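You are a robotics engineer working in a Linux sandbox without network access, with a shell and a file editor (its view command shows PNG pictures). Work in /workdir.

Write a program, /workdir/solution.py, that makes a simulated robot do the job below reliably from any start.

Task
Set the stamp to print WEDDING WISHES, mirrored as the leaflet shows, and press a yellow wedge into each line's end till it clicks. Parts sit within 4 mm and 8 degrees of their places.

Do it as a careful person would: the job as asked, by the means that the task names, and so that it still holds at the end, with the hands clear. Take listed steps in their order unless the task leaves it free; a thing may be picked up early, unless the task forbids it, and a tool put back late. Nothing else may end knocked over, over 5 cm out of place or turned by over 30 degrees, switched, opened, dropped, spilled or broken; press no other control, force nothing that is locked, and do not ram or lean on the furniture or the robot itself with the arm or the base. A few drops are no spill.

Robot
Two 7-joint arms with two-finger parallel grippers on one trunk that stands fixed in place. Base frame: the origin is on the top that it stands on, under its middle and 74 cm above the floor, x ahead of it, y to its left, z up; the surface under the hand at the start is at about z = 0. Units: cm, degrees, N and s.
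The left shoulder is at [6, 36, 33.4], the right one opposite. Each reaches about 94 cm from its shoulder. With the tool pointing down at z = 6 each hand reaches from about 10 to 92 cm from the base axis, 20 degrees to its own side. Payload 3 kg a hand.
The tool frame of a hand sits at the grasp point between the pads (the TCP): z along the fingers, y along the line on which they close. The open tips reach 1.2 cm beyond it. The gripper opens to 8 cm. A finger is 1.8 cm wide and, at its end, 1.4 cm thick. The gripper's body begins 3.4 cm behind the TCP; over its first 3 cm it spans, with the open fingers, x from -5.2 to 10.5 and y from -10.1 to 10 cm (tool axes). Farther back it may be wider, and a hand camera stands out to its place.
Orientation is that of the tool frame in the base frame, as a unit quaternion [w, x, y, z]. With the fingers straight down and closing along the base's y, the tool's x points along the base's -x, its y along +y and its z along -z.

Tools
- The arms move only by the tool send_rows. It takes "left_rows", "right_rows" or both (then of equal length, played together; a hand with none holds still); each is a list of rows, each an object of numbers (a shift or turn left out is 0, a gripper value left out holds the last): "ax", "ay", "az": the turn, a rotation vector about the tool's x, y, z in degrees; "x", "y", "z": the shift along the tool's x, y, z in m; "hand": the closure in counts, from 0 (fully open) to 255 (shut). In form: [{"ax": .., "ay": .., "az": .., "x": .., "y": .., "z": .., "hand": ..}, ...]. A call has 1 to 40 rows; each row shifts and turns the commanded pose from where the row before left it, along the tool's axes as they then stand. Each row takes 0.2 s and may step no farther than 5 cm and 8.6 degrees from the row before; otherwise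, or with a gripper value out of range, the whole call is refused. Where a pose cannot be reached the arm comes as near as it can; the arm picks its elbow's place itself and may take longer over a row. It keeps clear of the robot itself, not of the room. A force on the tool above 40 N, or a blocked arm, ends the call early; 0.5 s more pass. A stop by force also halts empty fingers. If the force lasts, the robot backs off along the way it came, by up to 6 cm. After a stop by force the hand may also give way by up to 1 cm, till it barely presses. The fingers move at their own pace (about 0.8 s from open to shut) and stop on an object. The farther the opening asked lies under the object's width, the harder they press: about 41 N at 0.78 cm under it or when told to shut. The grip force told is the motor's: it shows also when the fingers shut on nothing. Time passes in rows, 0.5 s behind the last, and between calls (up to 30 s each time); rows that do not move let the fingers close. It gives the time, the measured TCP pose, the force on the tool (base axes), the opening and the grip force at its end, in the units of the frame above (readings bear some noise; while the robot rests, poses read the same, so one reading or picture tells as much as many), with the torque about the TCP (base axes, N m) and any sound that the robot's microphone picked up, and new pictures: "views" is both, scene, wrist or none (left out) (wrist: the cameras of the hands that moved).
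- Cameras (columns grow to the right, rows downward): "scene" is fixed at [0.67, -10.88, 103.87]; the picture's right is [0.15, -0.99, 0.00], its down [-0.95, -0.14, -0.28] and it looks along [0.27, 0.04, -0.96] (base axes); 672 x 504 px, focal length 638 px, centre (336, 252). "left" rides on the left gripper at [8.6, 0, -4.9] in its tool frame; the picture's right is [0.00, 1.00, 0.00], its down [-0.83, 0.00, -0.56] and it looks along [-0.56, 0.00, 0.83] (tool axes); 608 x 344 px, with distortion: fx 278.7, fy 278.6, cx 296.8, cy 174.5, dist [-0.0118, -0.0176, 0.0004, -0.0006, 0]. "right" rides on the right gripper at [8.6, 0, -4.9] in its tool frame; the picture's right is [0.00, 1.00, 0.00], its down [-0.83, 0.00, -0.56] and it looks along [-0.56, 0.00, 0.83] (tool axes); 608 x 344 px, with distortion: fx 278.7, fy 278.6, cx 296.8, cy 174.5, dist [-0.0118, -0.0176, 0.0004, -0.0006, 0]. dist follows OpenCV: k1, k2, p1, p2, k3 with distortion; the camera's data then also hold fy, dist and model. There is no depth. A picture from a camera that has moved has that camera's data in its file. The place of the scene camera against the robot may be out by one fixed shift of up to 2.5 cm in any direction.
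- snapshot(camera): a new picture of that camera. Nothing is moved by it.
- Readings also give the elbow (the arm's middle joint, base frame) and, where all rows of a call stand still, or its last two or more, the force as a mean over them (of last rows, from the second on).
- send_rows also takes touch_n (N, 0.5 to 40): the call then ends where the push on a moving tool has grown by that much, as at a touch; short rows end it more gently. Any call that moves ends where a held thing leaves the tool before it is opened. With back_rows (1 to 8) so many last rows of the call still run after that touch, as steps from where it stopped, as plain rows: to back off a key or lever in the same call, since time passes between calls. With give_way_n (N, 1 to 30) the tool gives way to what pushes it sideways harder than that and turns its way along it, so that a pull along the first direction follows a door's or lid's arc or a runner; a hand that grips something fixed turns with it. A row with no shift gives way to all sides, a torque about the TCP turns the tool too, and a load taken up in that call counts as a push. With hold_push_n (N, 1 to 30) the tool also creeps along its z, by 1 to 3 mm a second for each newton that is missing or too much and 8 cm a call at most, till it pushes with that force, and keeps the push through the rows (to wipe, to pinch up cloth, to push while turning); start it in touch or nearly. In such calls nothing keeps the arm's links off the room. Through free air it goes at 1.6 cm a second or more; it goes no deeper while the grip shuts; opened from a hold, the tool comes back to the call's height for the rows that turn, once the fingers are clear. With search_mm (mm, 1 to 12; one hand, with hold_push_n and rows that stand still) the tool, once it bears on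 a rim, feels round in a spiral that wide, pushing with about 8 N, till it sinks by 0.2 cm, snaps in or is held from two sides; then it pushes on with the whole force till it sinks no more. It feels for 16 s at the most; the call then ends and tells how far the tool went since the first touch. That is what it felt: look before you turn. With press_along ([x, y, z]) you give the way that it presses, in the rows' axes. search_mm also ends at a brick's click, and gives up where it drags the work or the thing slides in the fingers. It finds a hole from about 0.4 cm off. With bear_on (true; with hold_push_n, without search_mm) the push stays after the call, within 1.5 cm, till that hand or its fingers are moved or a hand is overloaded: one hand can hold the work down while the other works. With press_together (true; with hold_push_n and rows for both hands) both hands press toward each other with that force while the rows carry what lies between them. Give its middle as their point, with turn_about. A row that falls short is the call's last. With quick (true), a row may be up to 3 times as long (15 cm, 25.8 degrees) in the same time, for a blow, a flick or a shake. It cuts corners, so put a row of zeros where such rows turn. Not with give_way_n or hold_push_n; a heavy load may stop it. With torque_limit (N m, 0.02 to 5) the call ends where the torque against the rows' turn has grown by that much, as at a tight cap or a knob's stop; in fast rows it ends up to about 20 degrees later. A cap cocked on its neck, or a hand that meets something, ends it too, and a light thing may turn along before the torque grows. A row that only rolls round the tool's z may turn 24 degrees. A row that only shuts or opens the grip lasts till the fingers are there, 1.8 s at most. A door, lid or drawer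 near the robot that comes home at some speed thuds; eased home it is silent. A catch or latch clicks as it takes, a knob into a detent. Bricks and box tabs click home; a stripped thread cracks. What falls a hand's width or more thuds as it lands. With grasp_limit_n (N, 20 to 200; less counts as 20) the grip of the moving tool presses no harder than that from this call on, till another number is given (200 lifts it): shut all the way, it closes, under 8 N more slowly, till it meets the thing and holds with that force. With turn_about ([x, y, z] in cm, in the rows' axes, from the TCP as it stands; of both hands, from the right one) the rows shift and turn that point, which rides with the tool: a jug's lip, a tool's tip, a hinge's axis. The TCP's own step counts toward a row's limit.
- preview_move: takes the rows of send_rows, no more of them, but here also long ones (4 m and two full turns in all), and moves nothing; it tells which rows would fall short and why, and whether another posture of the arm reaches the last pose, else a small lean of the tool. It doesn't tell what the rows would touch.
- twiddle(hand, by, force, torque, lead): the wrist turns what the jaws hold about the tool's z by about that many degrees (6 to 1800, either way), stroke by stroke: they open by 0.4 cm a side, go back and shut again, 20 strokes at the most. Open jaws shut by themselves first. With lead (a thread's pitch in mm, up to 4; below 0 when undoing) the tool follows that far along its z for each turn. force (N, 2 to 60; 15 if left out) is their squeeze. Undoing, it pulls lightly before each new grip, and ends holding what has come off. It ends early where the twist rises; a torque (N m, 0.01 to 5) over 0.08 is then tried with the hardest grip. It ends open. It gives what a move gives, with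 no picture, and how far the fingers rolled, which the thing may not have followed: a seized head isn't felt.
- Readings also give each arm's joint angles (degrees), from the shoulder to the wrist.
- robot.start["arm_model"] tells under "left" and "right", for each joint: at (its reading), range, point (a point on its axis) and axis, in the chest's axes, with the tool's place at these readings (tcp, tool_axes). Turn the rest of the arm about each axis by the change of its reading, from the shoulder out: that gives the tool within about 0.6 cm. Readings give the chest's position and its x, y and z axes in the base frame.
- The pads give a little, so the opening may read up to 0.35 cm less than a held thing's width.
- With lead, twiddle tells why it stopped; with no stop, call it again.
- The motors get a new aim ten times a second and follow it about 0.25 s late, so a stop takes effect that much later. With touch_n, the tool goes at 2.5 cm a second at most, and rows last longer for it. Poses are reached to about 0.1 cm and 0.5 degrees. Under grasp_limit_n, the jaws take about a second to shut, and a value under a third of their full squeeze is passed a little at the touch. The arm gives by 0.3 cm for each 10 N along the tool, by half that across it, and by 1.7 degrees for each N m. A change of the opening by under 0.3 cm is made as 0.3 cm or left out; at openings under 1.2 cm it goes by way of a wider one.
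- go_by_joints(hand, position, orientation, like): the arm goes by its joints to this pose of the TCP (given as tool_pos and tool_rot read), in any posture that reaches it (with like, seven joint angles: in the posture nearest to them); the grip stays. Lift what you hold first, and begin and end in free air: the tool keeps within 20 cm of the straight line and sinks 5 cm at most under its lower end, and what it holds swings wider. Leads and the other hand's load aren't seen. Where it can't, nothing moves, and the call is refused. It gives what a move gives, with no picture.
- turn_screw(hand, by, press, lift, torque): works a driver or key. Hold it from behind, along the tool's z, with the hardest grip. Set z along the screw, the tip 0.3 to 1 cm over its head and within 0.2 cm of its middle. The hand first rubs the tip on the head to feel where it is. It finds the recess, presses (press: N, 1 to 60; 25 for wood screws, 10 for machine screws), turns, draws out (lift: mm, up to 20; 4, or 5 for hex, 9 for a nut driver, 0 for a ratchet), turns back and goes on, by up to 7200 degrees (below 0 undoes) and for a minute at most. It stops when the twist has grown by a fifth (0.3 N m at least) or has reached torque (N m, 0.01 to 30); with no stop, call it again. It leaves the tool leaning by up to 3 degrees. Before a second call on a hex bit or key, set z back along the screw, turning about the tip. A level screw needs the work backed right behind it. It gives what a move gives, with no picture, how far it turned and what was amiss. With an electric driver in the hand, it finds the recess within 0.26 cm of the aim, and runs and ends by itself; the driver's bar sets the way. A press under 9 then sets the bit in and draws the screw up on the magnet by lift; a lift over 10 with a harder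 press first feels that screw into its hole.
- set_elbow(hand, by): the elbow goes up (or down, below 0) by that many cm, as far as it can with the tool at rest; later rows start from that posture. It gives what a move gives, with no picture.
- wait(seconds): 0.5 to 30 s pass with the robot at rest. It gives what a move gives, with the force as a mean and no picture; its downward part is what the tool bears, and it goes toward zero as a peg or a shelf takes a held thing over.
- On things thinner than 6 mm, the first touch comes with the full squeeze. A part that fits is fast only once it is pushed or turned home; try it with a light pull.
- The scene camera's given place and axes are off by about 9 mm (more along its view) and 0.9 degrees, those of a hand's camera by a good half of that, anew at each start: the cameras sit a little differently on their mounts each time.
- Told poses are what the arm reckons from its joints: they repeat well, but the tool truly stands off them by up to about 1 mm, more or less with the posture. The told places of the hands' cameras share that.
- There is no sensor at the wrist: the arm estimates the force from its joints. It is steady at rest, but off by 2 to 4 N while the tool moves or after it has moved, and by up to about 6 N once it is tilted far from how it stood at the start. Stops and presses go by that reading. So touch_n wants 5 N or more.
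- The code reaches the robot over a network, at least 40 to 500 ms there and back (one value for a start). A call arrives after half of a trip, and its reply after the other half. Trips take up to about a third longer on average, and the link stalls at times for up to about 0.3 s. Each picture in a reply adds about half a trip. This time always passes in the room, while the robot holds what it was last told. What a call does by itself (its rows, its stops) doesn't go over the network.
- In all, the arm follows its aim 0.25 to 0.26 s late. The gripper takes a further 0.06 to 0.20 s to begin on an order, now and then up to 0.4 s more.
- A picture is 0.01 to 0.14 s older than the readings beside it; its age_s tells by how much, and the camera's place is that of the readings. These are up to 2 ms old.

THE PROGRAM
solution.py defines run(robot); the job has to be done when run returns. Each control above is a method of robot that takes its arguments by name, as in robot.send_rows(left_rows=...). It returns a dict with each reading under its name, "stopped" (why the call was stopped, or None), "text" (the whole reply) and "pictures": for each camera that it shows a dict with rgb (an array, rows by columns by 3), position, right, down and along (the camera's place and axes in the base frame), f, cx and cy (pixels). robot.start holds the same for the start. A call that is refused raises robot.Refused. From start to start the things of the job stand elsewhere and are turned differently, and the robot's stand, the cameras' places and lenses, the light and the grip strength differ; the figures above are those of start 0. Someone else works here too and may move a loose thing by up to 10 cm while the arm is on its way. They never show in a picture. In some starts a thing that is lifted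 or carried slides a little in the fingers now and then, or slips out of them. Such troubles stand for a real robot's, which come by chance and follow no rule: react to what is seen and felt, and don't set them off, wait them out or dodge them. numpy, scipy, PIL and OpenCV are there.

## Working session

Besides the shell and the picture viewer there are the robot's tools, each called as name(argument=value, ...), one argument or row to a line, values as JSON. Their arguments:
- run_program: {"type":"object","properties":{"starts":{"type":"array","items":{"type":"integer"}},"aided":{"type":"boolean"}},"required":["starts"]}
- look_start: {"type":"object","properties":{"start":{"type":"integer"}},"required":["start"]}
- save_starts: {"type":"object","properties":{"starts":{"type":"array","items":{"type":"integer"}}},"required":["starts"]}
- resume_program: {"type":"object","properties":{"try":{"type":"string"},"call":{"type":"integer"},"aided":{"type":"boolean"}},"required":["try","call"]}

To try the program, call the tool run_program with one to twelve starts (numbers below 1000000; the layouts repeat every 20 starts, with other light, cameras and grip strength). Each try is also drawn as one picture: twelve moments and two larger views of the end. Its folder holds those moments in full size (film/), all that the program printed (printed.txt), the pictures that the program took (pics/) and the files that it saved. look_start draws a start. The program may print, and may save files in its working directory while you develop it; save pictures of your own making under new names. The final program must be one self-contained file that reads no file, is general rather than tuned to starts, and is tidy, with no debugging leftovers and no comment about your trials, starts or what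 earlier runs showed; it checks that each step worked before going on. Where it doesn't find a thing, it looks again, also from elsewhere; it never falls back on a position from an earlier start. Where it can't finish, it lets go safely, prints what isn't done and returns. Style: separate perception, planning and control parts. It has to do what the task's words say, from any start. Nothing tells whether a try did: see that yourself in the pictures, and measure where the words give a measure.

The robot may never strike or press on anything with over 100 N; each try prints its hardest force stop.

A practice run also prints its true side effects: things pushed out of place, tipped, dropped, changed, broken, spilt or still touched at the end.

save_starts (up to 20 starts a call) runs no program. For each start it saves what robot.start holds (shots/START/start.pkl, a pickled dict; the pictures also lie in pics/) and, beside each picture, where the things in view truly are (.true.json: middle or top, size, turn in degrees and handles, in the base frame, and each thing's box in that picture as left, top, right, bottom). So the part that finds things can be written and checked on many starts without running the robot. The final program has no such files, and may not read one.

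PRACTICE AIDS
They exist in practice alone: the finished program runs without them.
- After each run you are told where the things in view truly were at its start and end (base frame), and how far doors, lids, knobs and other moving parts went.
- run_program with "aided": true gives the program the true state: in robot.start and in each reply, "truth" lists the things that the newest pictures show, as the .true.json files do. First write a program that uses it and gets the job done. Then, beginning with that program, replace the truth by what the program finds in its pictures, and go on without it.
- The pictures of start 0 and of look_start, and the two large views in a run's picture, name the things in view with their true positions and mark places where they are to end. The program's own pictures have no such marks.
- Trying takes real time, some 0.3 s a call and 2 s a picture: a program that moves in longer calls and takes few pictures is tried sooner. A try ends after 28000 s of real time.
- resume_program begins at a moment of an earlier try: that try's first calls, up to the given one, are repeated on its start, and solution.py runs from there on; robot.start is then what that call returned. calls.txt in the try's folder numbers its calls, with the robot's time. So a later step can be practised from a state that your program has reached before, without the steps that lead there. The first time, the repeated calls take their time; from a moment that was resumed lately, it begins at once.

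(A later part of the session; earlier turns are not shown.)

```bash
cd /workdir && cat src/30_holder.py src/40_parts.py src/45_boxes.py; head -c 1500 src/35_font.py
```

```text
# ---- The holder, by its edges ----

@dataclass
class Edges:
    """Sample points on a thing's edges in its own frame, each with the edge's direction and
    the direction across it in which the brightness falls (if polar) or merely changes."""
    points: np.ndarray
    along: np.ndarray
    across: np.ndarray
    polar: np.ndarray

    def __getitem__(self, chosen):
        return Edges(self.points[chosen], self.along[chosen], self.across[chosen],
                     self.polar[chosen])


def match_edges(view, frame, edges, free, reach):
    """Looks across each edge for its best place within so many pixels. Gives the edges' points,
    the pixels found, the normals in the picture, and the share of edges that were found."""
    def pixels(points):
        return view.project(transform(frame, points))

    at = pixels(edges.points)
    tangent = unit(pixels(edges.points + 0.01 * edges.along) - at)
    normal = np.c_[-tangent[:, 1], tangent[:, 0]]
    normal *= np.sign(((pixels(edges.points + 0.01 * edges.across) - at) * normal).sum(1))[:, None]
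    steps = np.arange(-reach - 1, reach + 1.01, 0.5)
    track = at[:, None] + steps[:, None] * normal[:, None]
    profile = np.log(np.mean([sample(view.rgb, track + k * tangent[:, None])
                              for k in (-2, -1, 0, 1, 2)], 0) + 25)
    linear = np.exp(profile)
    change = (linear[:, 4:] - linear[:, :-4]) / linear.mean((1, 2), keepdims=True)
    strength = np.where(edges.polar[:, None], -change.sum(-1) / 1.7, np.linalg.norm(change, axis=-1))
    strength *= sample(free, track[:, 2:-2]) > 0.99
    best, rows = strength.argmax(1), np.arange(len(at))
    inner = best.clip(1, strength.shape[1] - 2)
    before, peak, after = (strength[rows, inner + k] for k in (-1, 0, 1))
    offset = steps[inner + 2] + 0.25 * (before - after) / np.minimum(before - 2 * peak + after, -1e-6)
    visible = sample(free, at) > 0.99
    found = visible & (best == inner) & (peak > 0.06) & (before != 0) & (after != 0)
    matched = (at + offset[:, None] * normal)[found]
    return edges.points[found], matched, normal[found], int(visible.sum())


def holder_edges(holder, eye):
    """The edges of the holder's top that show sharply from this eye point."""
    rows = []
    rims = [(0.0, HOLDER_SIZE[:2], 1.1, 1)]
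    rims += [(y, np.array([length, GROOVE_WIDTH]), 0.3, -1) for _, y, length in LINES]
    for y, size, corner, outward in rims:
        for axis, side in itertools.product((0, 1), (-1, 1)):
            span = size[1 - axis] / 2 - corner
            normal, along = side * np.eye(3)[axis], np.eye(3)[1 - axis]
            for t in np.linspace(-span, span, int(span * 3) + 3):
                point = np.array([0, y, HOLDER_SIZE[2]]) + normal * size[axis] / 2 + along * t
                rows.append((*point, *along, *(normal * outward), outward))
    rows = np.array(rows)
    points, across, outer = rows[:, :3], rows[:, 6:9], rows[:, 9] > 0
    facing = (unit(transform(inverse(holder), eye) - points) * across).sum(1)
    wall_shows = facing > 0.12
    return Edges(points, rows[:, 3:6], across, wall_shows)[wall_shows | outer & (facing < -0.03)]


def match_holder(view, holder, contents, reach):
    solids = [corners(holder @ part.pose, part.size + 0.1) for part in contents]
    return match_edges(view, holder, holder_edges(holder, view.eye), view.free_mask(solids), reach)


def edge_errors(views, frame, matches):
    """How many pixels the edges of a thing at this pose lie off those that were found."""
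    return np.concatenate([((view.project(transform(frame, points)) - pixels) * normals).sum(1)
                           for view, (points, pixels, normals, _) in zip(views, matches)])


def agreement(views, frame, matches, within=0.9):
    agreeing = np.sum(np.abs(edge_errors(views, frame, matches)) < within)
    return agreeing / max(sum(match[3] for match in matches), 1)


def fit_holder(views, guess, contents=(), slack=0.03, level=3.0, reaches=(12, 8, 5, 3, 2.5)):
    """Fits the holder's pose to its edges. Gives the pose and the share of edges that agree.
    It may be off by level along the table, and by slack out of its plane."""
    freedom = Freedom(guess, (level, level, slack, 3 * slack, 3 * slack, 7 * level))
    x = freedom.start
    for reach in reaches:
        matches = [match_holder(view, freedom(x), contents, reach) for view in views]
        if sum(len(match[0]) for match in matches) < 20:
            return guess, 0.0
        x = freedom.solve(lambda frame: soften(edge_errors(views, frame, matches) / max(0.4, reach / 5)), x)
    return freedom(x), agreement(views, freedom(x), matches)


def seek_holder(views, guess, contents=(), slack=0.03):
    """Fits the holder from ever farther starts round the guess, till one fits well."""
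    best = (guess, 0.0)
    for start in sorted(itertools.product((-1.8, -0.9, 0, 0.9, 1.8), repeat=2), key=np.linalg.norm):
        fit = fit_holder(views, guess @ pose((*start, 0)), contents, slack)
        best = fit if fit[1] > best[1] else best
        if best[1] > 0.85:
            break
    return best


def pinkness(view):
    """High on the holder's red-brown wood, low on the table, the mat and the trays."""
    red, green, blue = cv2.split(view.rgb)
    tint = (red - green) / (red + green + 20) - 0.6 * (green - blue) / (green + blue + 20)
    return np.clip(tint, -0.03, 0.12)


def views_of(views, holder):
    """The views that show most of the holder, those with the fullest sight first."""
    top = transform(holder, Plan(-HOLDER_SIZE / 2, HOLDER_SIZE / 2, HOLDER_SIZE[2], 1).points)
    shares = [sample(view.free_mask(), view.project(top)).mean() for view in views]
    order = np.argsort([0.003 * np.linalg.norm(view.eye - holder[:3, 3]) - share
                        for view, share in zip(views, shares)])
    return [views[k] for k in order if shares[k] > 0.6]


def find_holder(views, leaflet, contents=(), slack=0.5):
    """Searches the views for the holder. Gives its pose, or None."""
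    plan = Plan((2, -50), (62, 50), HOLDER_SIZE[2], 2)
    image, seen = plan.blend(views, pinkness)
    image[~seen] = 0.02
    allowed = leaflet.distance(plan.points * [1, 1, 0]) > 3.5
    guess, _ = find_rectangle(plan, image, HOLDER_SIZE[:2], np.arange(0, 180, 4), allowed)
    showing = views_of(views, guess)[:1]
    if not showing:
        return None
    holder, share = max((seek_holder(showing, guess @ flat_pose((0, 0, 0), flip), contents, slack)
                         for flip in (0, 180)), key=lambda fit: fit[1])
    return flat_pose(holder[:3, 3] * [1, 1, 0], yaw_of(holder)) if share > 0.6 else None


def calibrate(views, holder):
    """Corrects the place of one hand's camera from its views of the holder.
    Gives the holder's pose, and the share of edges that agree in each view."""
    lens = views[0].lens
    matches = [match_holder(view, seek_holder([view], holder, slack=1.0)[0], (), 2.5) for view in views]

    def placed(x):
        lens.correction = pose(x[:3], x[3:6])
        return holder @ pose(x[6:9], (0, 0, x[9]))

    x = np.zeros(10)
    for scale in (10.0, 2.0, 0.7):
        x = least_squares(lambda x: np.r_[edge_errors(views, placed(x), matches), x[:6] * scale], x,
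                          loss="cauchy", f_scale=scale).x
    holder = placed(x)
    lens.floor += holder[2, 3]
    holder[2, 3] = 0
    return holder, [agreement([view], holder, [match], 2.5) for view, match in zip(views, matches)]


REVERSIBLE = ("H", "I", "N", "S", WEDGE)  # these are the same after half a turn
GLYPH_SCALE, GLYPH_REACH = 40, 2.5


def glyph_distances(strokes):
    """A map of the distance from the type's outline, below zero on the type."""
    grid = Plan((-GLYPH_REACH,) * 2, (GLYPH_REACH,) * 2, 0, GLYPH_SCALE).points[..., :2]
    nearest = np.min([rod_distance(grid, start, end)
                      for stroke in strokes for start, end in zip(stroke, stroke[1:])], 0)
    return (nearest - STROKE_WIDTH / 2).astype(np.float32)


GLYPHS = {letter: glyph_distances(strokes) for letter, strokes in STROKES.items()}
WEDGE_TAPER = 0.1
WEDGE_OUTLINE = np.array([(x * (0.6 - narrowing), y * 1.1, z) for x in (-1, 1) for y in (-1, 1)
                          for z, narrowing in ((0.9, 0), (-0.4, 0), (-0.9, WEDGE_TAPER))])


def glyph_at(letter, places):
    pixels = ((np.clip(places, -2.4, 2.4) + GLYPH_REACH) * GLYPH_SCALE).astype(np.float32)
    return cv2.remap(GLYPHS[letter], pixels[..., 0], pixels[..., 1], cv2.INTER_LINEAR)


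def standardise(values, weights):
    values = (values - np.sum(values * weights ** 2) / np.sum(weights ** 2)) * weights
    return values.ravel() / (np.linalg.norm(values) + 1e-6)


class Patch:
    """The piece of a view round a part's coloured area: the red type, or the whole wedge."""

    def __init__(self, view, kind, frame, solids=(), held=False):
        self.view, self.kind, self.to_camera = view, kind, inverse(view.camera)
        wedge = kind == WEDGE
        area = (corners(frame, WEDGE_SIZE + 0.7) if wedge
                else corners(frame @ pose((0, 0, BLOCK_SIZE[2] / 2 - RELIEF)), BLOCK_SIZE * [1, 1, 0]))
        facing = unit(view.eye - area.mean(0)) @ frame[:3, 2]
        self.scale = view.lens.focal[0] / np.linalg.norm(view.eye - area.mean(0))
        outline = np.clip(view.project(area), -3000, 3000).round().astype(np.int32)
        region = cv2.fillConvexPoly(np.zeros(view.rgb.shape[:2], np.uint8), cv2.convexHull(outline), 1)
        weights = region * view.free_mask(solids, 1 if held else 3, not held)
        whole = max(cv2.contourArea(cv2.convexHull(outline)), 40)
        self.usable = weights.sum() > (0.3 if held else 0.7) * whole and (wedge or facing > 0.2)
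        if self.usable:
            left, top, width, height = cv2.boundingRect(cv2.dilate(region, np.ones((7, 7), np.uint8)))
            self.window = np.s_[top:top + height, left:left + width]
            self.weights, self.rays = weights[self.window], view.lens.rays[self.window]
            self.colour = (np.clip(view.yellowness[self.window], -0.05, 0.3) if wedge
                           else np.maximum(view.redness[self.window], 0.08))
            self.wanted = standardise(self.colour, self.weights)

    def draw(self, frame):
        """How much of each pixel the colour covers with the part at this pose."""
        local = self.to_camera @ frame
        if self.kind == WEDGE:
            outline = transform(local, WEDGE_OUTLINE)
            outline = (outline[:, :2] / outline[:, 2:]).astype(np.float32)
            outline = cv2.convexHull(outline)[:, 0]
            inward = unit(np.roll(outline, -1, 0) - outline) @ [[0, 1], [-1, 0]]
            depth = (self.rays[..., :2] @ inward.T - (outline * inward).sum(1)).min(-1)
            depth *= self.view.lens.focal[0]
        else:
            eye, rays = inverse(local)[:3, 3], self.rays @ local[:3, :3]
            slopes = rays[..., :2] / np.minimum(rays[..., 2:], -1e-3)
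            levels = BLOCK_SIZE[2] / 2 - RELIEF * np.array([0, 0.45, 0.9])
            depth = -self.scale * np.min([glyph_at(self.kind, eye[:2] + slopes * (level - eye[2]))
                                          for level in levels], 0)
        return cv2.GaussianBlur(np.clip(0.5 + depth / 1.5, 0, 1), (0, 0), 1.0)

    def errors(self, frame):
        return standardise(self.draw(frame), self.weights) - self.wanted

    def score(self, frame):
        """The correlation with the picture; zero where the colours are not those of a part."""
        cover = self.draw(frame)
        on, off = (cover > 0.6) & (self.weights > 0), (cover < 0.2) & (self.weights > 0)
        if min(on.sum(), off.sum()) < 8 or self.colour[on].mean() - self.colour[off].mean() < 0.09:
            return 0.0
        _, green, blue = self.view.rgb[self.window][off].mean(0)
        if self.kind != WEDGE and green - blue < 0.045 * (green + blue):
            return 0.0
        return float(standardise(cover, self.weights) @ self.wanted)


def fit_part(views, kind, guess, spread, solids=(), held=False, axes=None):
    """Fits a part's pose to the views. Gives a Part with its score."""
    freedom = Freedom(guess, spread, axes)
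    x, patches = freedom.start, []
    for _ in range(2):
        patches = [Patch(view, kind, freedom(x), solids, held) for view in views]
        patches = [patch for patch in patches if patch.usable]
        if not patches:
            return Part(kind, guess, 0.0)
        x = freedom.solve(lambda frame: np.concatenate([20 * p.errors(frame) for p in patches]), x)
    return Part(kind, freedom(x), float(np.mean([patch.score(freedom(x)) for patch in patches])))


def turned_glyphs():
    """Every letter at every tenth degree, as rows to correlate a 2.6 cm wide patch with."""
    grid = Plan((-1.3, -1.3), (1.31, 1.31), 0, 10).points
    disc = (np.linalg.norm(grid, axis=-1) < 1.25).astype(float)
    names = [(letter, yaw) for letter in GLYPHS
             for yaw in range(0, 180 if letter in REVERSIBLE else 360, 10)]
    drawn = [glyph_at(letter, transform(flat_pose((0, 0, 0), -yaw), grid)[..., :2]) for letter, yaw in names]
    rows = [standardise(cv2.GaussianBlur(np.clip(0.5 - 10 * d, 0, 1), (0, 0), 1.0), disc) for d in drawn]
    return grid, disc, names, np.array(rows)


GLYPH_GRID, GLYPH_DISC, GLYPH_NAMES, GLYPH_ROWS = turned_glyphs()


def guess_letters(view, face, reach=0.3):
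    """The likeliest letters on a face (a frame at the type's level), as (score, letter, pose)."""
    shifts = Plan((-reach, -reach), (reach + 0.01, reach + 0.01), 0, 10).points.reshape(-1, 3)
    pixels = view.project(transform(face, GLYPH_GRID + shifts[:, None, None]))
    patches = sample(np.maximum(view.redness, 0.12), pixels)
    scores = np.array([standardise(patch, GLYPH_DISC) for patch in patches]) @ GLYPH_ROWS.T
    guesses = {}
    for k in np.argsort(scores.max(0)):
        letter, yaw = GLYPH_NAMES[k]
        middle = shifts[scores[:, k].argmax()] - UP * (BLOCK_SIZE[2] - RELIEF) / 2
        guesses[letter] = (scores[:, k].max(), letter, face @ flat_pose(middle, yaw))
    return sorted(guesses.values(), key=lambda guess: -guess[0])


def colour_spots(view, excess, height, least):
    """Points at the given height round which the view shows a part-sized spot of a colour."""
    reach = 1.25 * (view.eye[2] - height) + 3
    plan = Plan(view.eye - reach, view.eye + reach, height, 5)
    image, seen = plan.draw(view, excess)
    image = image * seen
    near = cv2.GaussianBlur(image, (0, 0), 0.8 * plan.scale)
    peaks = (near == cv2.dilate(near, np.ones((9, 9), np.uint8))) & (near > least)
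    return plan.points[peaks & (np.linalg.norm((plan.points - view.eye)[..., :2], axis=-1) < reach)]


# ---- Parts that don't show their type, by their edges ----

def box_edges(kind, eye):
    """The edges of a part's body that show from an eye point in its own frame."""
    size = size_of(kind) - (kind != WEDGE) * RELIEF * UP
    centre = (size - size_of(kind)) / 2
    rows, axes = [], np.eye(3)
    for axis, first, second in itertools.product(range(3), (-1, 1), (-1, 1)):
        a, b = first * axes[(axis + 1) % 3], second * axes[(axis + 2) % 3]
        middle = centre + (a + b) * size / 2
        sight = unit(eye - middle)
        facing = sorted([sight @ a, sight @ b])
        if facing[1] > 0.2 and not -0.03 < facing[0] < 0.2:
            for t in np.linspace(-0.32, 0.32, 5) * size[axis]:
                rows.append((*(middle + t * axes[axis]), *axes[axis], *np.cross(axes[axis], sight)))
    rows = np.array(rows).reshape(-1, 9)
    if kind == WEDGE:
        rows[:, 0] *= np.interp(rows[:, 2], (-0.9, -0.4), (1 - WEDGE_TAPER / 0.6, 1))
    return Edges(rows[:, :3], rows[:, 3:6], rows[:, 6:], np.zeros(len(rows), bool))


def fit_box(views, kind, guess, spread, solids=(), held=False, axes=None, reaches=(4, 3, 2)):
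    """Fits a part to its edges. Gives a Part whose score is the share of edges that agree."""
    freedom = Freedom(guess, spread, axes)
    masks = [view.free_mask(solids, 1 if held else 3, not held) for view in views]
    x = freedom.start
    for reach in reaches:
        frame = freedom(x)
        matches = [match_edges(view, frame, box_edges(kind, transform(inverse(frame), view.eye)), mask, reach)
                   for view, mask in zip(views, masks)]
        if sum(len(match[0]) for match in matches) < 8:
            return Part(kind, guess, 0.0)
        x = freedom.solve(lambda frame: soften(edge_errors(views, frame, matches) / 0.6), x)
    return Part(kind, freedom(x), agreement(views, freedom(x), matches, 0.8))


# ---- Letter blocks and wedges, by drawing them and comparing the drawing with the picture ----

# The strokes of the mirrored type as seen from above, in the part frame.
STROKE_WIDTH = 0.275
STROKES = {
    "D": [[(0.46, -0.75), (0.46, 0.75), (-0.07, 0.75), (-0.41, 0.55), (-0.54, 0.0), (-0.41, -0.55),
           (-0.07, -0.75), (0.46, -0.75)]],
    "E": [[(-0.45, 0.75), (0.46, 0.75), (0.46, -0.75), (-0.45, -0.75)], [(0.46, 0.0), (-0.3, 0.0)]],
    "G": [[(-0.47, 0.6), (-0.2, 0.77), (0.15, 0.77), (0.42, 0.55), (0.54, 0.05), (0.44, -0.49),
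           (0.17, -0.74), (-0.2, -0.75), (-0.52, -0.56), (-0.52, -0.07), (-0.1, -0.06)]],
    "H": [[(-0.49, 0.75), (-0.49, -0.75)], [(0.49, 0.75), (0.49, -0.75)], [(-0.49, 0.0), (0.49, 0.0)]],
    "I": [[(0.0, 0.75), (0.0, -0.75)], [(-0.24, 0.75), (0.24, 0.75)], [(-0.24, -0.75), (0.24, -0.75)]],
    "N": [[(0.49, -0.74), (0.49, 0.74), (-0.49, -0.74), (-0.49, 0.74)]],
    "S": [[(-0.45, 0.58), (-0.19, 0.76), (0.23, 0.75), (0.48, 0.5), (0.39, 0.16), (-0.39, -0.16),
           (-0.48, -0.5), (-0.23, -0.75), (0.19, -0.76), (0.45, -0.58)]],
    "W": [[(-0.58, 0.74), (-0.3, -0.74), (0.0, 0.32), (0.3, -0.74), (0.58, 0.74)]],
}
```

```bash
cd /workdir && cat src/50_scene.py src/55_find.py src/60_plan.py
```

```text
# ---- What the hands have to keep clear of ----

@dataclass
class Leaflet:
    """Its frame lies in the middle of its foot, with x pointing away from the robot."""
    frame: np.ndarray
    width: float = 42.0
    HEIGHT = 26.5
    LEAN = 26.8

    def distance(self, points):
        """Distances from the leaflet and the space under it."""
        x, y, z = np.moveaxis(transform(inverse(self.frame), points), -1, 0)
        front = z * np.sin(np.radians(self.LEAN)) - x * np.cos(np.radians(self.LEAN))
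        return np.maximum(np.maximum(front, np.abs(y) - self.width / 2), z - self.HEIGHT)


def find_leaflet(views):
    """Finds the line where the table's wood gives way to the leaflet's white foot, or None."""
    plan = Plan((34, -64), (68, 64), 0.2, 4)
    votes, count = 0, 0
    for view in views:
        image, seen = plan.draw(view, view.rgb + 10)
        red, green, blue = cv2.split(image + 1e-3)
        warmth = (red - blue) / (red + blue)
        white = (np.abs(warmth) < 0.13) & (np.abs(1 - (red + blue) / (2 * green)) < 0.07)
        foot = white & (np.roll(warmth, 5, 1) > warmth + 0.06)
        seen &= np.roll(seen, 5, 1)
        foot = cv2.dilate((foot & seen).astype(np.uint8), np.ones((1, 5), np.uint8))
        votes, count = votes + np.where(foot, 1.0, -0.3) * seen, count + seen
    votes = (votes / np.maximum(count, 1)).astype(np.float32)
    best, frame = 12.0 * plan.scale, None
    across = np.arange(-21 * plan.scale, 21 * plan.scale + 1)
    for yaw in range(-20, 21):
        kernel = np.zeros((len(across), 65), np.float32)
        kernel[np.arange(len(across)), 32 - np.round(across * np.tan(np.radians(yaw))).astype(int)] = 1
        scores = cv2.filter2D(votes, -1, kernel, borderType=cv2.BORDER_CONSTANT)
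        if scores.max() > best:
            best = scores.max()
            frame = flat_pose(plan.points[scores >= 0.97 * best].mean(0) - [0.5, 0, 0.2], yaw)
    return None if frame is None else Leaflet(frame)


def find_trays(views):
    """The poses of the blue and the green tray, as far as they show."""
    def blue(view):
        return (view.rgb[..., 2] > 1.1 * view.rgb[..., 1]).astype(np.float32)

    def light_green(view):
        red, green, blue = cv2.split(view.rgb)
        return ((green > 1.08 * red) & (green > 1.08 * blue) & (red > 0.8 * blue)).astype(np.float32)

    plan = Plan((2, -70), (66, 70), TRAY_RIM, 2)
    fits = [find_rectangle(plan, plan.blend(views, colour)[0], TRAY_SIZE[:2], np.arange(-44, 46, 2))
            for colour in (blue, light_green)]
    return [frame for frame, contrast in fits if contrast > 0.35]


def find_cloths(views, plan, leaflet):
    """Where on the plan a chequered napkin or a yellow rag lies."""
    def gaudy(view):
        return ((view.redness > 0.3) | (view.yellowness > 0.33)).astype(np.float32)

    marked = (plan.blend(views, gaudy)[0] > 0.4) & (leaflet.distance(plan.points * [1, 1, 0]) > 1)
    disc = [cv2.getStructuringElement(cv2.MORPH_ELLIPSE, (int(cm * plan.scale) | 1,) * 2) for cm in (2.5, 6, 1.5)]
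    joined = cv2.morphologyEx(marked.astype(np.uint8), cv2.MORPH_CLOSE, disc[0])
    _, labels = cv2.connectedComponents(joined)
    broad = np.unique(labels[cv2.erode(joined, disc[1], borderValue=0) > 0])
    return cv2.dilate(np.isin(labels, broad).astype(np.uint8), disc[2]) > 0


class Scene:
    """What is known of the table. Loose parts are in the base frame, seated ones in the holder's."""

    def __init__(self):
        self.leaflet = Leaflet(flat_pose((45, 0, 0), 0), 80)  # a wide berth till it has been seen
        self.holder = None
        self.loose, self.seated = [], {}
        self.plan = Plan((0, -80), (70, 80), 2.0, 4)
        self.levels = np.zeros(self.plan.points.shape[:2], np.float32)  # what a part would stand on
        self.heights = self.levels.copy()  # with the trays' rims and the cloths

    def map_table(self, views):
        self.levels[:], self.heights[:] = 0, 0
        for tray in find_trays(views):
            depth = box_distance(self.plan.points, tray, TRAY_SIZE)
            self.levels[depth < 0] = self.heights[depth < 0] = TRAY_FLOOR
            self.heights[(depth > -1.3) & (depth < 0.6)] = TRAY_RIM
        cloths = find_cloths(views, self.plan, self.leaflet).astype(np.uint8)
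        inside = cv2.distanceTransform(cloths, cv2.DIST_L2, 5) / self.plan.scale
        self.heights = np.maximum(self.heights, np.minimum(CLOTH_SLOPE * inside, CLOTH_HEIGHT))

    def look_up(self, grid, points):
        cells = np.rint((points[..., :2] - self.plan.low) * self.plan.scale).astype(int)
        return grid[cells[..., 1].clip(0, grid.shape[0] - 1), cells[..., 0].clip(0, grid.shape[1] - 1)]

    def from_holder(self, points):
        """Level distances from the holder's outline."""
        if self.holder is None:
            return np.full(np.shape(points)[:-1], np.inf)
        return box_distance(points, self.holder, HOLDER_SIZE * [1, 1, 99])

    def height_at(self, points):
        return np.maximum(self.look_up(self.heights, points), HOLDER_SIZE[2] * (self.from_holder(points) < 0.2))

    def levels_at(self, point):
        """The heights on which a part at this place may stand."""
        if self.from_holder(point) < 0:
            return [GROOVE_FLOOR, HOLDER_SIZE[2], GROOVE_FLOOR + BLOCK_SIZE[2]]
        return [float(self.look_up(self.levels, point))]

    def may_hold_part(self, point):
        return (self.leaflet.distance(point * [1, 1, 0]) > 0.5
                and self.look_up(self.heights, point) < TRAY_RIM + 0.1
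                and all(np.linalg.norm(part.pose[:2, 3] - point[:2]) > 1.0 for part in self.seated_parts()))

    def add(self, part):
        """Takes in a loose part, in place of any that was thought to be there."""
        self.loose = [known for known in self.loose if gap(known.pose, part.pose) > 1.5] + [part]

    def missing(self):
        """The kinds of the parts whose places aren't known."""
        known = Counter(part.kind for part in self.loose + list(self.seated.values()))
        return list((Counter(slot.kind for slot in SLOTS) - known).elements())

    def seated_parts(self):
        return [part.carried_by(self.holder) for part in self.seated.values()]


# ---- Finding the parts ----

LEVEL_FREEDOM = (1, 1, 0, 0, 0, 20)


def face_colour(view, frame, size):
    """The mean colour of the middle of a box's upper face."""
    points = transform(frame, CORNER_SIGNS * size * 0.22) * [1, 1, 0]
    top = corners(frame, size)[:, 2].max()
    return sample(view.rgb, view.project(points + top * UP)).mean(0)


def is_yellow(colour):
    red, green, blue = colour
    return blue < 0.64 * green and 0.97 * green < red < 1.45 * green


def letter_at(view, spot, solids=()):
    """The upright block whose type lies about at this point."""
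    guesses = guess_letters(view, pose(spot))
    fits = [fit_part([view], letter, frame, LEVEL_FREEDOM, solids)
            for score, letter, frame in guesses[:2] if score > max(0.6, guesses[0][0] - 0.12)]
    return max((part for part in fits if part.score > 0.92), key=lambda part: part.score, default=None)


def refine_wedge(view, guess, spread=LEVEL_FREEDOM, solids=()):
    """Fits a wedge by its colour, then by its edges. Gives None where that is no wedge."""
    rough = fit_part([view], WEDGE, guess, LEVEL_FREEDOM, solids)
    fine = fit_box([view], WEDGE, rough.pose, spread, solids, reaches=(3, 2.5, 2))
    if rough.score > 0.7 and fine.score > 0.65 and is_yellow(face_colour(view, fine.pose, WEDGE_SIZE)):
        return Part(WEDGE, fine.pose, (rough.score + fine.score) / 2)
    return None


def wedge_at(view, spot, solids=()):
    """The upright wedge whose middle lies about at this point."""
    patch = Patch(view, WEDGE, pose(spot), solids)
    if not patch.usable:
        return None
    score, yaw = max((patch.score(flat_pose(spot, yaw)), yaw) for yaw in range(0, 180, 15))
    return refine_wedge(view, flat_pose(spot, yaw), solids=solids) if score > 0.5 else None


def upright_parts(view, scene):
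    """The loose upright parts that one view shows on the table and the trays."""
    found = []
    searches = ((letter_at, np.clip(view.redness - 0.22, 0, 0.3), 0.008, BLOCK_SIZE[2] - RELIEF / 2),
                (wedge_at, np.clip(view.yellowness - 0.2, 0, 0.1), 0.012, WEDGE_SIZE[2] / 2))
    for identify, excess, least, rise in searches:
        for spot in colour_spots(view, excess, rise + TRAY_FLOOR / 2, least):
            clear = all(np.linalg.norm(part.pose[:2, 3] - spot[:2]) > 2 for part in found)
            if clear and scene.may_hold_part(spot) and scene.from_holder(spot) > 0.5:
                height = rise + scene.levels_at(spot)[0]
                spot = spot + (view.eye - spot) * (height - spot[2]) / (view.eye[2] - spot[2])
                part = identify(view, spot)
                found += [part] if part else []
    return found


def merge_sightings(parts):
    """Keeps the best of the sightings at each place."""
    merged = []
    for part in sorted(parts, key=lambda part: (part.kind == WEDGE, -part.score)):
        if all(gap(part.pose, other.pose) > 1.5 for other in merged):
            merged.append(part)
    return merged


def locate_loose(view, part, scene):
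    """Measures anew a loose part that should be near where it was. Gives None if it isn't."""
    solids = [corners(other.pose, other.size) for other in scene.loose + scene.seated_parts()
              if other is not part and gap(other.pose, part.pose) > 1.5]
    solids = [solid for solid in solids
              if np.linalg.norm(solid.mean(0) - view.eye) < np.linalg.norm(part.pose[:3, 3] - view.eye)]
    level = flat_pose(part.pose[:3, 3], yaw_of(part.pose))
    if part.kind == WEDGE:
        found = refine_wedge(view, level, solids=solids)
    else:
        found = letter_at(view, level[:3, 3] + UP * (BLOCK_SIZE[2] - RELIEF) / 2, solids)
    if found is None or found.kind != part.kind:
        return None
    if part.kind in REVERSIBLE and found.pose[:3, 0] @ part.pose[:3, 0] < 0:
        found.pose = found.pose @ flat_pose((0, 0, 0), 180)
    return found if found.pose[:3, 0] @ part.pose[:3, 0] > np.cos(np.radians(20)) else None


def locate_held(view, part):
    """Measures how a part that is held upright lies in the fingers. Gives it in the tool frame,
    or None. Its shift across the line of sight shows best; a large one is a slide downward."""
    guess, sight = view.tool @ part.pose, view.tool @ pose(turn=(0, -52, 0))
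    across, along = sight[:3, 0], sight[:3, 2]
    fit = max((fit_part([view], part.kind, shifted(guess, shift * across), (0.3, 0.05, 0, 0, 0, 0), held=True, axes=sight)
               for shift in (0, 0.3, -0.3, 0.6)), key=lambda fit: fit.score)
    shift = (fit.pose - guess)[:3, 3] @ across
    if shift > 0.2:
        fit = fit_part([view], part.kind, shifted(fit.pose, 0.6 * shift * along), (0.3, 0.05, 0.02, 0, 2, 0), held=True, axes=sight)
    good = fit.score > (0.7 if part.kind == WEDGE else 0.86) and abs(shift) < 0.65
    return fit.carried_by(inverse(view.tool)) if good else None


def locate_seated(view, slot, holder):
    """Measures the part that should sit in a slot. Gives it in the holder's frame, or None."""
    guess = holder @ slot.pose
    if slot.kind == WEDGE:
        return slot if is_yellow(face_colour(view, guess, WEDGE_SIZE)) else None
    fit = fit_part([view], slot.kind, guess, (0.4, 0.05, 0.02, 1, 1, 2), axes=holder).carried_by(inverse(holder))
    off = inverse(slot.pose) @ fit.pose
    return fit if fit.score > 0.88 and np.abs(off[:3, 3]).max() < 0.7 and lean_of(off) < 6 else None


# =====================================================================================
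# Planning
# =====================================================================================
# A stance is a tool pose whose closing line is level, as (x, y, z, yaw, pitch). At pitch 0 the
# fingers point down; above 0 the wrist leans toward the yaw, and the camera rises.

CAMERA_PLACE = np.array([8.6, 0, -4.9])
CAMERA_TILT = 34.0
APPROACH = 4.5  # the hand comes straight down onto a thing from at least this far above
FINGER_PLAY = 0.8  # it opens this much wider than a part to take it
SHELF_EDGE, SHELF_HEIGHT, BACK_WALL, SIDE_WALLS = 45.0, 59.0, 68.0, 70.0
HAND_BOXES = (((-2.2, -10.1, -6), (2.2, 10.1, -3.4)), ((-3.3, -10.3, -11), (3.3, 10.3, -6)),
              ((-5.3, -2.7, -8.5), (-3, 2.7, -3.9)), ((6.3, -2.5, -9), (12, 2.5, -4.9)))


def tool_poses(stances):
    stances = np.asarray(stances, float)
    yaw, pitch = np.radians(stances[..., 3:4]), np.radians(stances[..., 4:5])
    out = np.concatenate([np.cos(yaw), np.sin(yaw), 0 * yaw], -1)
    columns = (np.sin(pitch) * UP - np.cos(pitch) * out, np.cross(UP, out),
               -np.cos(pitch) * UP - np.sin(pitch) * out, stances[..., :3])
    tools = np.tile(np.eye(4), (*stances.shape[:-1], 1, 1))
    tools[..., :3, :] = np.stack(columns, -1)
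    return tools


def effort(start, goal):
    """The length of the way between stances, with three degrees counting as a cm."""
    change = np.subtract(goal, start)
    return np.linalg.norm(change[..., :3], axis=-1) + np.linalg.norm(change[..., 3:], axis=-1) / 3


def stances_between(start, goal, step=3.0, turn=7.5):
    change = np.subtract(goal, start)
    count = max(1, np.linalg.norm(change[:3]) / step, np.linalg.norm(change[3:]) / turn)
    return np.linspace(start, goal, int(np.ceil(count)) + 1)[1:]


def lattice(low, high, spacing):
    axes = [np.linspace(a, b, int(np.ceil(abs(b - a) / spacing)) + 1) for a, b in zip(low, high)]
    return np.array(list(itertools.product(*axes)))


WRIST_POINTS = [5 * heading(angle) - z * UP for angle in range(0, 360, 45) for z in np.linspace(13, 29.5, 5)]
HAND_POINTS = np.vstack([lattice(*box, 2.2) for box in HAND_BOXES] + WRIST_POINTS)
FINGER_POINTS = np.vstack([lattice((-0.9, 0, -0.9), (0.9, 1.5, 1.2), 0.55),
                           lattice((-1.1, 0, -3.4), (1.1, 2.8, -0.9), 1.4)])


def finger_points(opening):
    finger = FINGER_POINTS + [0, opening / 2, 0]
    return np.vstack([finger, finger * [1, -1, 1]])


class Arm:
    """One arm as the planner knows it: what it reaches, and where its links are."""
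    UPPER_ARM, FOREARM, FOREARM_BEND, WRIST_OFFSET, HAND_LENGTH = 32.66, 39.28, 12.1, 8.8, 20.7

    def __init__(self, name):
        self.name, self.side = name, 1 if name == "left" else -1
        self.shoulder = np.array([6.0, 36.0 * self.side, 33.4])
        self.park = np.array([30.0, 56.0 * self.side, 38.0, 40.0 * self.side, 0.0])

    def azimuth(self, points):
        return np.degrees(np.arctan2(points[..., 1] - self.shoulder[1], points[..., 0] - self.shoulder[0]))

    def unwound(self, stances):
        """The stances with their yaws counted as the last joint's range has it."""
        stances = np.array(stances, float)
        middle = self.azimuth(stances) - 45 * self.side
        stances[..., 3] = middle + wrap(stances[..., 3] - middle)
        return stances

    def stance_of(self, tool):
        angles = np.arctan2([-tool[0, 1], tool[2, 0]], [tool[1, 1], -tool[2, 2]])
        return self.unwound([*tool[:3, 3], *np.degrees(angles)])

    def posture(self, stances):
        """The places of elbow, wrist and flange with the elbow up, and how far (about in cm)
        the arm stays from its limits."""
        def dot(a, b):
            return np.sum(a * b, -1, keepdims=True)

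        x, y, z, position = np.moveaxis(tool_poses(stances)[..., :3, :], -1, 0)
        flange = position - self.HAND_LENGTH * z
        forearm = outward = unit((flange - self.shoulder) * [1, 1, 0])
        for _ in range(4):
            offset = unit(forearm - dot(forearm, z) * z)
            offset *= np.where(dot(offset, outward) < 0, -1, 1)
            wrist = flange - self.WRIST_OFFSET * offset
            span = np.linalg.norm(wrist - self.shoulder, axis=-1, keepdims=True)
            line = (wrist - self.shoulder) / span
            above = unit(UP - dot(UP, line) * line)
            along = (self.UPPER_ARM ** 2 - self.FOREARM ** 2 + span ** 2) / (2 * span)
            rise = np.sqrt(np.maximum(self.UPPER_ARM ** 2 - along ** 2, 0))
            dip = np.arctan2(rise, span - along) + np.radians(self.FOREARM_BEND)
            forearm = np.cos(dip) * line - np.sin(dip) * above
        bend = np.degrees(np.arctan2(dot(forearm, offset), dot(forearm, z)))[..., 0]
        rough = stances[..., 3] - self.azimuth(flange)
        twist = np.degrees(np.arctan2(-dot(offset, y), -dot(offset, x)))[..., 0]
        twist = self.side * (rough + wrap(twist - rough))
        ease = np.min([span[..., 0] - 22.5, 69 - span[..., 0], (bend - 9) / 3,
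                       (139 - np.abs(twist + 45)) / 5, 10 * dot(offset, outward)[..., 0] - 3], 0)
        return self.shoulder + along * line + rise * above, wrist, flange, ease

    def column_distance(self, points):
        radius = np.interp(points[..., 2], (5, 14), (8.0, 6.3))
        return rod_distance(points, self.shoulder * [1, 1, 0], self.shoulder) - radius

    def rods(self, stance):
        """The arm at this stance as rods (start, end, radius), with some room round it."""
        elbow, wrist, flange, _ = self.posture(stance)
        tool, across = tool_poses(stance), 7 * heading(self.azimuth(flange) + 90)
        return ((self.shoulder - across, self.shoulder + across, 7.5), (self.shoulder, elbow, 8.0),
                (elbow, wrist, 9.5), (wrist, flange, 9.5), (flange, tool[:3, 3], 6.5),
                (*transform(tool, [(0, -7, -7), (0, 7, -7)]), 6.5),
                (*transform(tool, [(0, 0, -7), (9, 0, -7)]), 5.5))


class Space:
    """Where an arm may go in the scene, while the other arm rests at a stance."""

    def __init__(self, scene, arm, other, other_stance):
        self.scene, self.arm, self.other = scene, arm, other
        self.rods = other.rods(other_stance)

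    def room(self, points):
        """Distances from the leaflet, the walls, the shelf, the camera's mast and the other arm."""
        x, y, z = np.moveaxis(points, -1, 0)
        mast = np.hypot(x - 6, y) - np.where(z < 10, 6.5, 3.5)
        return np.min([self.scene.leaflet.distance(points) - 0.5, BACK_WALL - x, SIDE_WALLS - np.abs(y), mast,
                       np.maximum(SHELF_EDGE - x, SHELF_HEIGHT - z), self.other.column_distance(points)]
                      + [rod_distance(points, start, end) - radius for start, end, radius in self.rods], 0)

    def freedom(self, stances):
        """For each stance, by how much it keeps off the arm's limits and all that is tall."""
        stances = np.atleast_2d(stances)
        elbow, wrist, _, margins = self.arm.posture(stances)
        near = margins > -3
        hand = self.placed(stances[near], np.vstack([HAND_POINTS, finger_points(3.0)[::12]]))
        forearm = np.moveaxis(np.linspace(elbow[near], wrist[near], 6), 0, 1)
        margins[near] = np.min([margins[near], (self.room(forearm) - 7.5).min(1),
                                np.minimum(self.room(hand), self.arm.column_distance(hand)).min(1) - 1.0], 0)
        return margins

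    def clearance(self, stances, opening, ignore=()):
        """For each stance, by how much the hand keeps off all that lies on the table."""
        stances, fingers = np.atleast_2d(stances), finger_points(opening)
        points = self.placed(stances, np.vstack([fingers, HAND_POINTS]))
        low = points[..., 2] < 8
        spare = points[low][:, 2] - self.scene.height_at(points[low])
        for part in self.scene.loose + self.scene.seated_parts():
            if part not in ignore and np.linalg.norm(stances[:, :3] - part.pose[:3, 3], axis=1).min() < 15:
                spare = np.minimum(spare, box_distance(points[low], part.pose, part.size))
        margins = np.full(low.shape, 5.0)
        margins[low] = spare
        return (margins - np.where(np.arange(low.shape[1]) < len(fingers), 0.25, 0.7)).min(1)

    @staticmethod
    def placed(stances, points):
        tools = tool_poses(stances)
        return points @ tools[:, :3, :3].transpose(0, 2, 1) + tools[:, None, :3, 3]

    def above(self, stances):
        """The stances from which the hand comes down onto these."""
        tops = [part.pose[2, 3] + 1.5 for part in self.scene.loose]
        raised = np.array(stances, float)
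        raised[..., 2] = np.maximum(raised[..., 2] + APPROACH, max(tops + [CLOTH_HEIGHT]) + 3.6)
        return raised

    def reach(self, stances):
        """The freedom of stances that are come down onto."""
        return np.minimum(self.freedom(stances), self.freedom(self.above(stances)))

    def route(self, start, goal):
        """The corners of a free way from start to goal, the goal included, or None."""
        least = min(0.0, self.freedom(start)[0] - 0.1)

        def free(a, b):
            return self.freedom(stances_between(a, b, 3.0, 12.0)).min() >= least

        if free(start, goal):
            return [goal]
        height = max(min(start[2], goal[2]), self.above(np.zeros(5))[2])
        turns = [(yaw, pitch) for yaw in np.linspace(start[3], goal[3], 3) for pitch in {0.0, start[4], goal[4]}]
        hubs = np.array([(*place, *turn) for place in lattice((22, -48, height), (43, 48, height + 7), 7)
                         for turn in turns])
        hubs = hubs[np.argsort(effort(start, hubs) + effort(hubs, goal))][:600]
        firsts, lasts = [], []
        for hub in hubs[self.freedom(hubs) > 0.5][:120]:
            there, on = free(start, hub), free(hub, goal)
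            if there and on:
                return [hub, goal]
            firsts, lasts = firsts + [hub] * int(there), lasts + [hub] * int(on)
        pairs = itertools.product(firsts[::4], lasts[::4])
        return next(([first, last, goal] for first, last in pairs if free(first, last)), None)

    def vantage(self, target, yaw, slant, distance, leeway=60):
        """A free stance from which the camera looks at the target about as asked: with this yaw
        (give or take the leeway), so many degrees off the vertical, from this distance. Or None."""
        changes = np.array(list(itertools.product(range(-leeway, leeway + 1, 15), (0, 10, 20, -10), (0, 3, -3))))
        changes = changes[np.argsort(np.abs(changes) @ [1, 2.5, 6], kind="stable")]
        yaws, slants, distances = (changes + [yaw, slant, distance]).T
        stances = np.c_[np.zeros((len(yaws), 3)), yaws, CAMERA_TILT - slants]
        along = pose(turn=(0, -CAMERA_TILT, 0))[:3, 2]
        stances[:, :3] = target - np.einsum("nij,nj->ni", tool_poses(stances)[:, :3, :3],
                                            CAMERA_PLACE + distances[:, None] * along)
        stances = self.arm.unwound(stances[stances[:, 2] >= self.above(np.zeros(5))[2]])
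        return next(iter(stances[self.freedom(stances) > 0]), None)
```

```bash
cd /workdir && cat src/65_moves.py src/70_hand.py
```

```text
# ---- Which part to take next, how, and where to put it ----

PITCHES = (0, 15, -15, 30, -25, 38, 45, 50)
TIPPING = {45: -25, -25: 45}  # a part that is taken and let go at these pitches drops onto its next face
BLOCK_GRIP, WEDGE_GRIP = (-0.25, 0, 1.37), (-0.4, 0, 1.45)  # the TCP in the frame of a part to be seated


@dataclass
class Move:
    """Taking a part at one stance, and letting it go at another: in its slot, or on the table."""
    space: Space
    part: Part
    held: Part  # the part in the tool frame
    take: np.ndarray
    put: np.ndarray
    seats: bool = False


def held_at(stance, part):
    """The part in the tool frame, were it taken at this stance."""
    return part.carried_by(inverse(tool_poses(stance)))


def width_of(held):
    """The width between the fingers of a part that is given in the tool frame."""
    return float(held.size[np.argmax(np.abs(held.pose[1, :3]))])


def tip_drop(pitch):
    """How far the fingers' lowest corner lies under the TCP."""
    return 1.2 * np.cos(np.radians(pitch)) + 0.9 * abs(np.sin(np.radians(pitch)))


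def rights(before, after):
    """Whether a part has come a quarter turn nearer to standing upright."""
    return lean_of(after) < lean_of(before) - 45


class Planner:
    def __init__(self, scene, spaces):
        self.scene, self.spaces = scene, spaces

    def moves(self, slot):
        """The moves that bring a part to this slot or nearer to it, the best first."""
        parts = sorted((part for part in self.scene.loose if part.kind == slot.kind),
                       key=lambda part: round(lean_of(part.pose) / 90))
        rated = [option for part in parts if part.upright for option in self.seatings(part, slot, [part])]
        yield from (move for _, move in sorted(rated, key=lambda option: -option[0]))
        for part in parts:
            if not part.upright:
                yield from self.shifts(part, lambda then: rights(part.pose, then.pose), tip=True)
            yield from self.shifts(part, lambda then: self.leads_on(then, slot, [part]))
        for part in parts:
            yield from self.shifts(part, lambda then: gap(then.pose, self.scene.holder)
                                   < gap(part.pose, self.scene.holder) - 5)
        for part in parts:
            yield from self.clearings(part, [part])

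    def lead(self, slot):
        """How far behind its place a part is to come down, well clear of the one before it."""
        if slot.kind == WEDGE:
            return 0.7
        lags = [known.pose[0, 3] - part.pose[0, 3] for known, part in self.scene.seated.items()
                if gap(known.pose, slot.pose) < 2]
        return 0.7 + max(lags + [0]) / 2

    @staticmethod
    def overrun(slot):
        """How far beyond its place a block is slid: the last of a line pushes the line together."""
        return 0.3 if SLOTS[SLOTS.index(slot) + 1].pose[1, 3] != slot.pose[1, 3] else 0.0

    def seatings(self, part, slot, ignore):
        """The moves that take an upright part straight to its slot, as (rating, move)."""
        options = []
        turns = (0, 180) if part.kind in REVERSIBLE else (0,)
        for space, flip in itertools.product(self.spaces, (0, 180)):
            grip = tool_poses([*(WEDGE_GRIP if part.kind == WEDGE else BLOCK_GRIP), flip, 0])
            put = space.arm.stance_of(self.scene.holder @ slot.pose @ grip)
            takes = [space.arm.stance_of(flat_pose(part.pose[:3, 3], yaw_of(part.pose) + turn) @ grip)
                     for turn in turns]
            reach = space.reach([put] + takes)
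            for take, ease in zip(takes, np.minimum(reach[1:], reach[0])):
                if ease > 0 and space.clearance(take, part.size[1] + FINGER_PLAY, ignore)[0] > 0:
                    move = Move(space, part, Part(part.kind, inverse(grip)), take, put, seats=True)
                    options.append((min(ease, 3) - effort(take, put) / 100, move))
        return options

    def leads_on(self, part, slot, ignore):
        """Whether a part that lay at this pose could be seated or tipped from there."""
        if part.upright:
            return any(space.reach(move.take)[0] > 0.7
                       for _, move in self.seatings(part, slot, ignore) for space in [move.space])
        return any(rights(part.pose, tool_poses([*take[:4], TIPPING[take[4]]]) @ held_at(take, part).pose)
                   for _, take in self.takes(part, TIPPING, ignore))

    def takes(self, part, pitches, ignore):
        """The ways to take the part across either of its level axes, as (space, stance), the best first."""
        level, top = np.sort(corners(part.pose, part.size)[:, 2])[[0, -1]]
        axis = part.pose[:3, np.argmin(np.abs(part.pose[2, :3]))]
        yaw, options = np.degrees(np.arctan2(axis[1], axis[0])), []
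        for space in self.spaces:
            stances = space.arm.unwound([(*part.pose[:2, 3], tips + tip_drop(pitch), yaw + quarter, pitch)
                                         for tips in np.linspace(level + 0.55, top - 0.68, 3)
                                         for pitch in pitches for quarter in (0, 90, 180, 270)])
            for take, ease in zip(stances, space.reach(stances)):
                if ease > 0 and space.clearance(take, width_of(held_at(take, part)) + FINGER_PLAY, ignore)[0] > 0:
                    options.append((abs(take[4]) / 10 + 3 * take[2] - min(ease, 3), space, take))
        return [option[1:] for option in sorted(options, key=lambda option: option[0])]

    def shifts(self, part, wanted=lambda then: True, tip=False):
        """The moves that set a part down on a plain spot, so that it then lies as wanted."""
        for space, take in self.takes(part, TIPPING if tip else PITCHES, [part])[:8]:
            pitch = TIPPING[take[4]] if tip else take[4]
            put = self.resting_stance(space, held_at(take, part), pitch, take, wanted, [part])
            if put is not None:
                yield Move(space, part, held_at(take, part), take, put)

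    def clearings(self, part, waiting):
        """The moves that take other parts out of the way of the hand that is to take this one."""
        loose, options = self.scene.loose, []
        for space, take in self.takes(part, PITCHES, loose):
            opening = width_of(held_at(take, part)) + FINGER_PLAY
            options.append([other for other in loose if other is not part and
                            space.clearance(take, opening, [p for p in loose if p is not other])[0] <= 0])
        for other in dict.fromkeys(itertools.chain(*sorted(options, key=len))):
            if other not in waiting:
                yield from self.shifts(other, lambda then: gap(then.pose, part.pose) > 13)
                yield from self.clearings(other, waiting + [other]) if len(waiting) < 3 else ()

    def resting_stance(self, space, held, pitch, near, wanted=lambda then: True, ignore=()):
        """A stance at this pitch that sets the held part on a plain spot, as wanted. Or None."""
        drop = corners(tool_poses([0, 0, 0, 0, pitch]) @ held.pose, held.size)[:, 2].min()
        stances = space.arm.unwound([(*spot[:2], spot[2] - drop, yaw, pitch)
                                     for spot in self.plain_spots(ignore) for yaw in range(0, 360, 30)])
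        stances = stances[space.arm.posture(stances)[3] > 1.0]
        costs = effort(near, stances) / 3 + np.linalg.norm(stances[:, :2] - (33, 0), axis=1)
        stances = stances[np.argsort(costs)]
        for first in range(0, min(len(stances), 300), 30):
            batch = stances[first:first + 30]
            for put in batch[space.reach(batch) > 0.5]:
                then = Part(held.kind, settled(tool_poses(put) @ held.pose, held.size, put[2] + drop))
                if space.clearance(put, width_of(held) + FINGER_PLAY, ignore)[0] > 0 and wanted(then):
                    return put
        return None

    def plain_spots(self, ignore):
        """Level places with no rim, cloth, holder or part near them."""
        spots = lattice((16, -48, 0), (46, 48, 0), 3)
        spots[:, 2] = self.scene.look_up(self.scene.levels, spots)
        around = spots[:, None] + lattice((-3, -3, 0), (3, 3, 0), 1)
        plain = np.abs(self.scene.height_at(around) - spots[:, 2:]).max(1) < 0.1
        plain &= self.scene.from_holder(spots) > 4
        for part in self.scene.loose:
            plain &= (np.linalg.norm(spots[:, :2] - part.pose[:2, 3], axis=1) > 6) | (part in ignore)
        return spots[plain]


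# =====================================================================================
# Control
# =====================================================================================

TOUCH_FORCE = 8
LEG_LENGTH, LEG_TURN = 22, 130  # a way is gone in legs, with the elbow set right after each


class Trouble(Exception):
    """A step didn't work; the job goes on from the state that it left."""


class Hand:
    """Moves one hand, and keeps track of its commanded pose (aim) and of what it holds."""

    def __init__(self, robot, arm):
        self.robot, self.arm, self.name = robot, arm, arm.name
        self.lens = Lens(robot.start["pictures"][self.name])
        self.held = None  # a Part in the tool frame
        self.clicks = 0
        self.read(robot.start)
        self.aim = self.tool

    def read(self, reply):
        w, x, y, z = reply[f"{self.name}_tool_rot"]
        turn = Rotation.from_quat([x, y, z, w]).as_rotvec(degrees=True)
        self.told = pose(reply[f"{self.name}_tool_pos"], turn)
        self.opening = reply[f"{self.name}_opening"]
        self.push = reply[f"{self.name}_wrist_force"][2]
        self.clicks += any(sound in str(reply.get("heard")) for sound in ("snap", "click"))
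        self.reply = reply

    @property
    def tool(self):
        return shifted(self.told, -self.lens.floor * UP)

    @property
    def stance(self):
        return self.arm.stance_of(self.tool)

    def digest(self, reply, aim):
        """Takes in the reply to a move toward this aim. Gives whether a touch ended the move."""
        self.read(reply)
        stopped, short = self.reply["stopped"], "out of reach" in self.reply["text"]
        touched = bool(stopped) and "row's line" in stopped
        if touched:
            line = unit((aim - self.aim)[:3, 3])
            self.aim = shifted(self.aim, line * (line @ (self.tool - self.aim)[:3, 3]))
        else:
            self.aim = self.tool if stopped or short else aim
        if self.held is not None and self.opening < width_of(self.held) - 0.6:
            lost, self.held = self.held, None
            raise Trouble(f"the {lost.kind} slipped out of the {self.name} hand")
        if not touched and (stopped or short and effort(self.stance, self.arm.stance_of(aim)) > 1.5):
            raise Trouble(stopped or f"the {self.name} arm fell short")
        return touched

    def rows(self, poses):
        steps = [inverse(a) @ b for a, b in zip([self.aim, *poses], poses)]
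        values = [map(float, [*step[:3, 3] / 100, *turn_of(step)]) for step in steps]
        return [dict(zip(("x", "y", "z", "ax", "ay", "az"), row)) for row in values]

    def send(self, poses, opening=None, **options):
        """Takes the aim through these poses, a row each. Gives whether a touch ended that early."""
        for first in range(0, len(poses), 40):
            batch = poses[first:first + 40]
            rows = self.rows(batch)
            if opening is not None:
                rows[0]["hand"] = int(np.clip(round((8 - opening) * 255 / 8), 0, 255))
            try:
                reply = self.robot.send_rows(**{f"{self.name}_rows": rows}, **options)
            except self.robot.Refused as refusal:
                raise Trouble(f"the {self.name} arm refused to move: {refusal}") from refusal
            if self.digest(reply, batch[-1]):
                return True
        return False

    def view(self):
        """Takes a picture with the hand at rest."""
        self.send([self.aim], views="wrist")
        view = View(self.reply["pictures"][self.name], self.lens, self.told, self.opening)
        if self.held is not None:
            view.held = corners(self.held.pose, self.held.size + 0.3)
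        return view

    def travel(self, stances, opening=None):
        """Goes through free air along these corners."""
        step = 4.0 if self.held is None else 3.0
        for corner in stances:
            for end in stances_between(self.stance, corner, LEG_LENGTH, LEG_TURN):
                path = stances_between(self.arm.stance_of(self.aim), end, step, 7.0)
                self.send(tool_poses(path), opening)
                self.raise_elbow()

    def raise_elbow(self):
        """Brings the elbow back up when the arm has let it swivel aside."""
        joints = list(self.reply[f"{self.name}_joint angles"])
        if abs(joints[2]) > 20:
            wrist = self.arm.posture(self.stance)[1]
            joints[0], joints[2] = float(-self.arm.side * self.arm.azimuth(wrist)), 0.0
            x, y, z, w = Rotation.from_matrix(self.aim[:3, :3]).as_quat().tolist()
            position = (self.aim[:3, 3] + self.lens.floor * UP).tolist()
            with suppress(self.robot.Refused):  # then the elbow has to be where it is
                self.digest(self.robot.go_by_joints(hand=self.name, position=position,
                                                    orientation=[w, x, y, z], like=joints), self.aim)

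    def can_travel(self, stances):
        """Whether the robot itself finds every pose along these corners in reach."""
        path = [self.stance]
        for corner in stances:
            path += list(stances_between(path[-1], corner, 20, 40))
        reply = self.robot.preview_move(**{f"{self.name}_rows": self.rows(tool_poses(path[1:41]))})
        return "fall short" not in reply["text"]

    def glide(self, aim, step, **options):
        """Takes the aim straight to a pose. Gives whether a touch ended that early."""
        change = inverse(self.aim) @ aim
        shift, turn = change[:3, 3], turn_of(change)
        count = int(np.ceil(max(1, np.linalg.norm(shift) / step, np.linalg.norm(turn) / 5)))
        shares = np.arange(1, count + 1) / count
        return self.send([self.aim @ pose(shift * share, turn * share) for share in shares], **options)

    def steer(self, target, step=1.5):
        """Moves the aim by as much as the tool stands off the target."""
        self.glide(target @ inverse(self.tool) @ self.aim, step)

    def rise(self, height):
        """Goes straight up to this height, if it is lower."""
        if height > self.aim[2, 3] + 0.05:
            self.glide(shifted(self.aim, UP * (height - self.aim[2, 3])), 1.2)

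    def sink(self, height):
        """Goes straight down to this height, or till it touches. Gives how far above it ends."""
        self.glide(shifted(self.aim, UP * (height - self.tool[2, 3])), 0.4, touch_n=TOUCH_FORCE)
        return self.tool[2, 3] - height

    def grip(self):
        self.send([self.aim], opening=0, grasp_limit_n=50)

    def release(self, opening):
        self.held = None
        self.send([self.aim], opening=opening)
```

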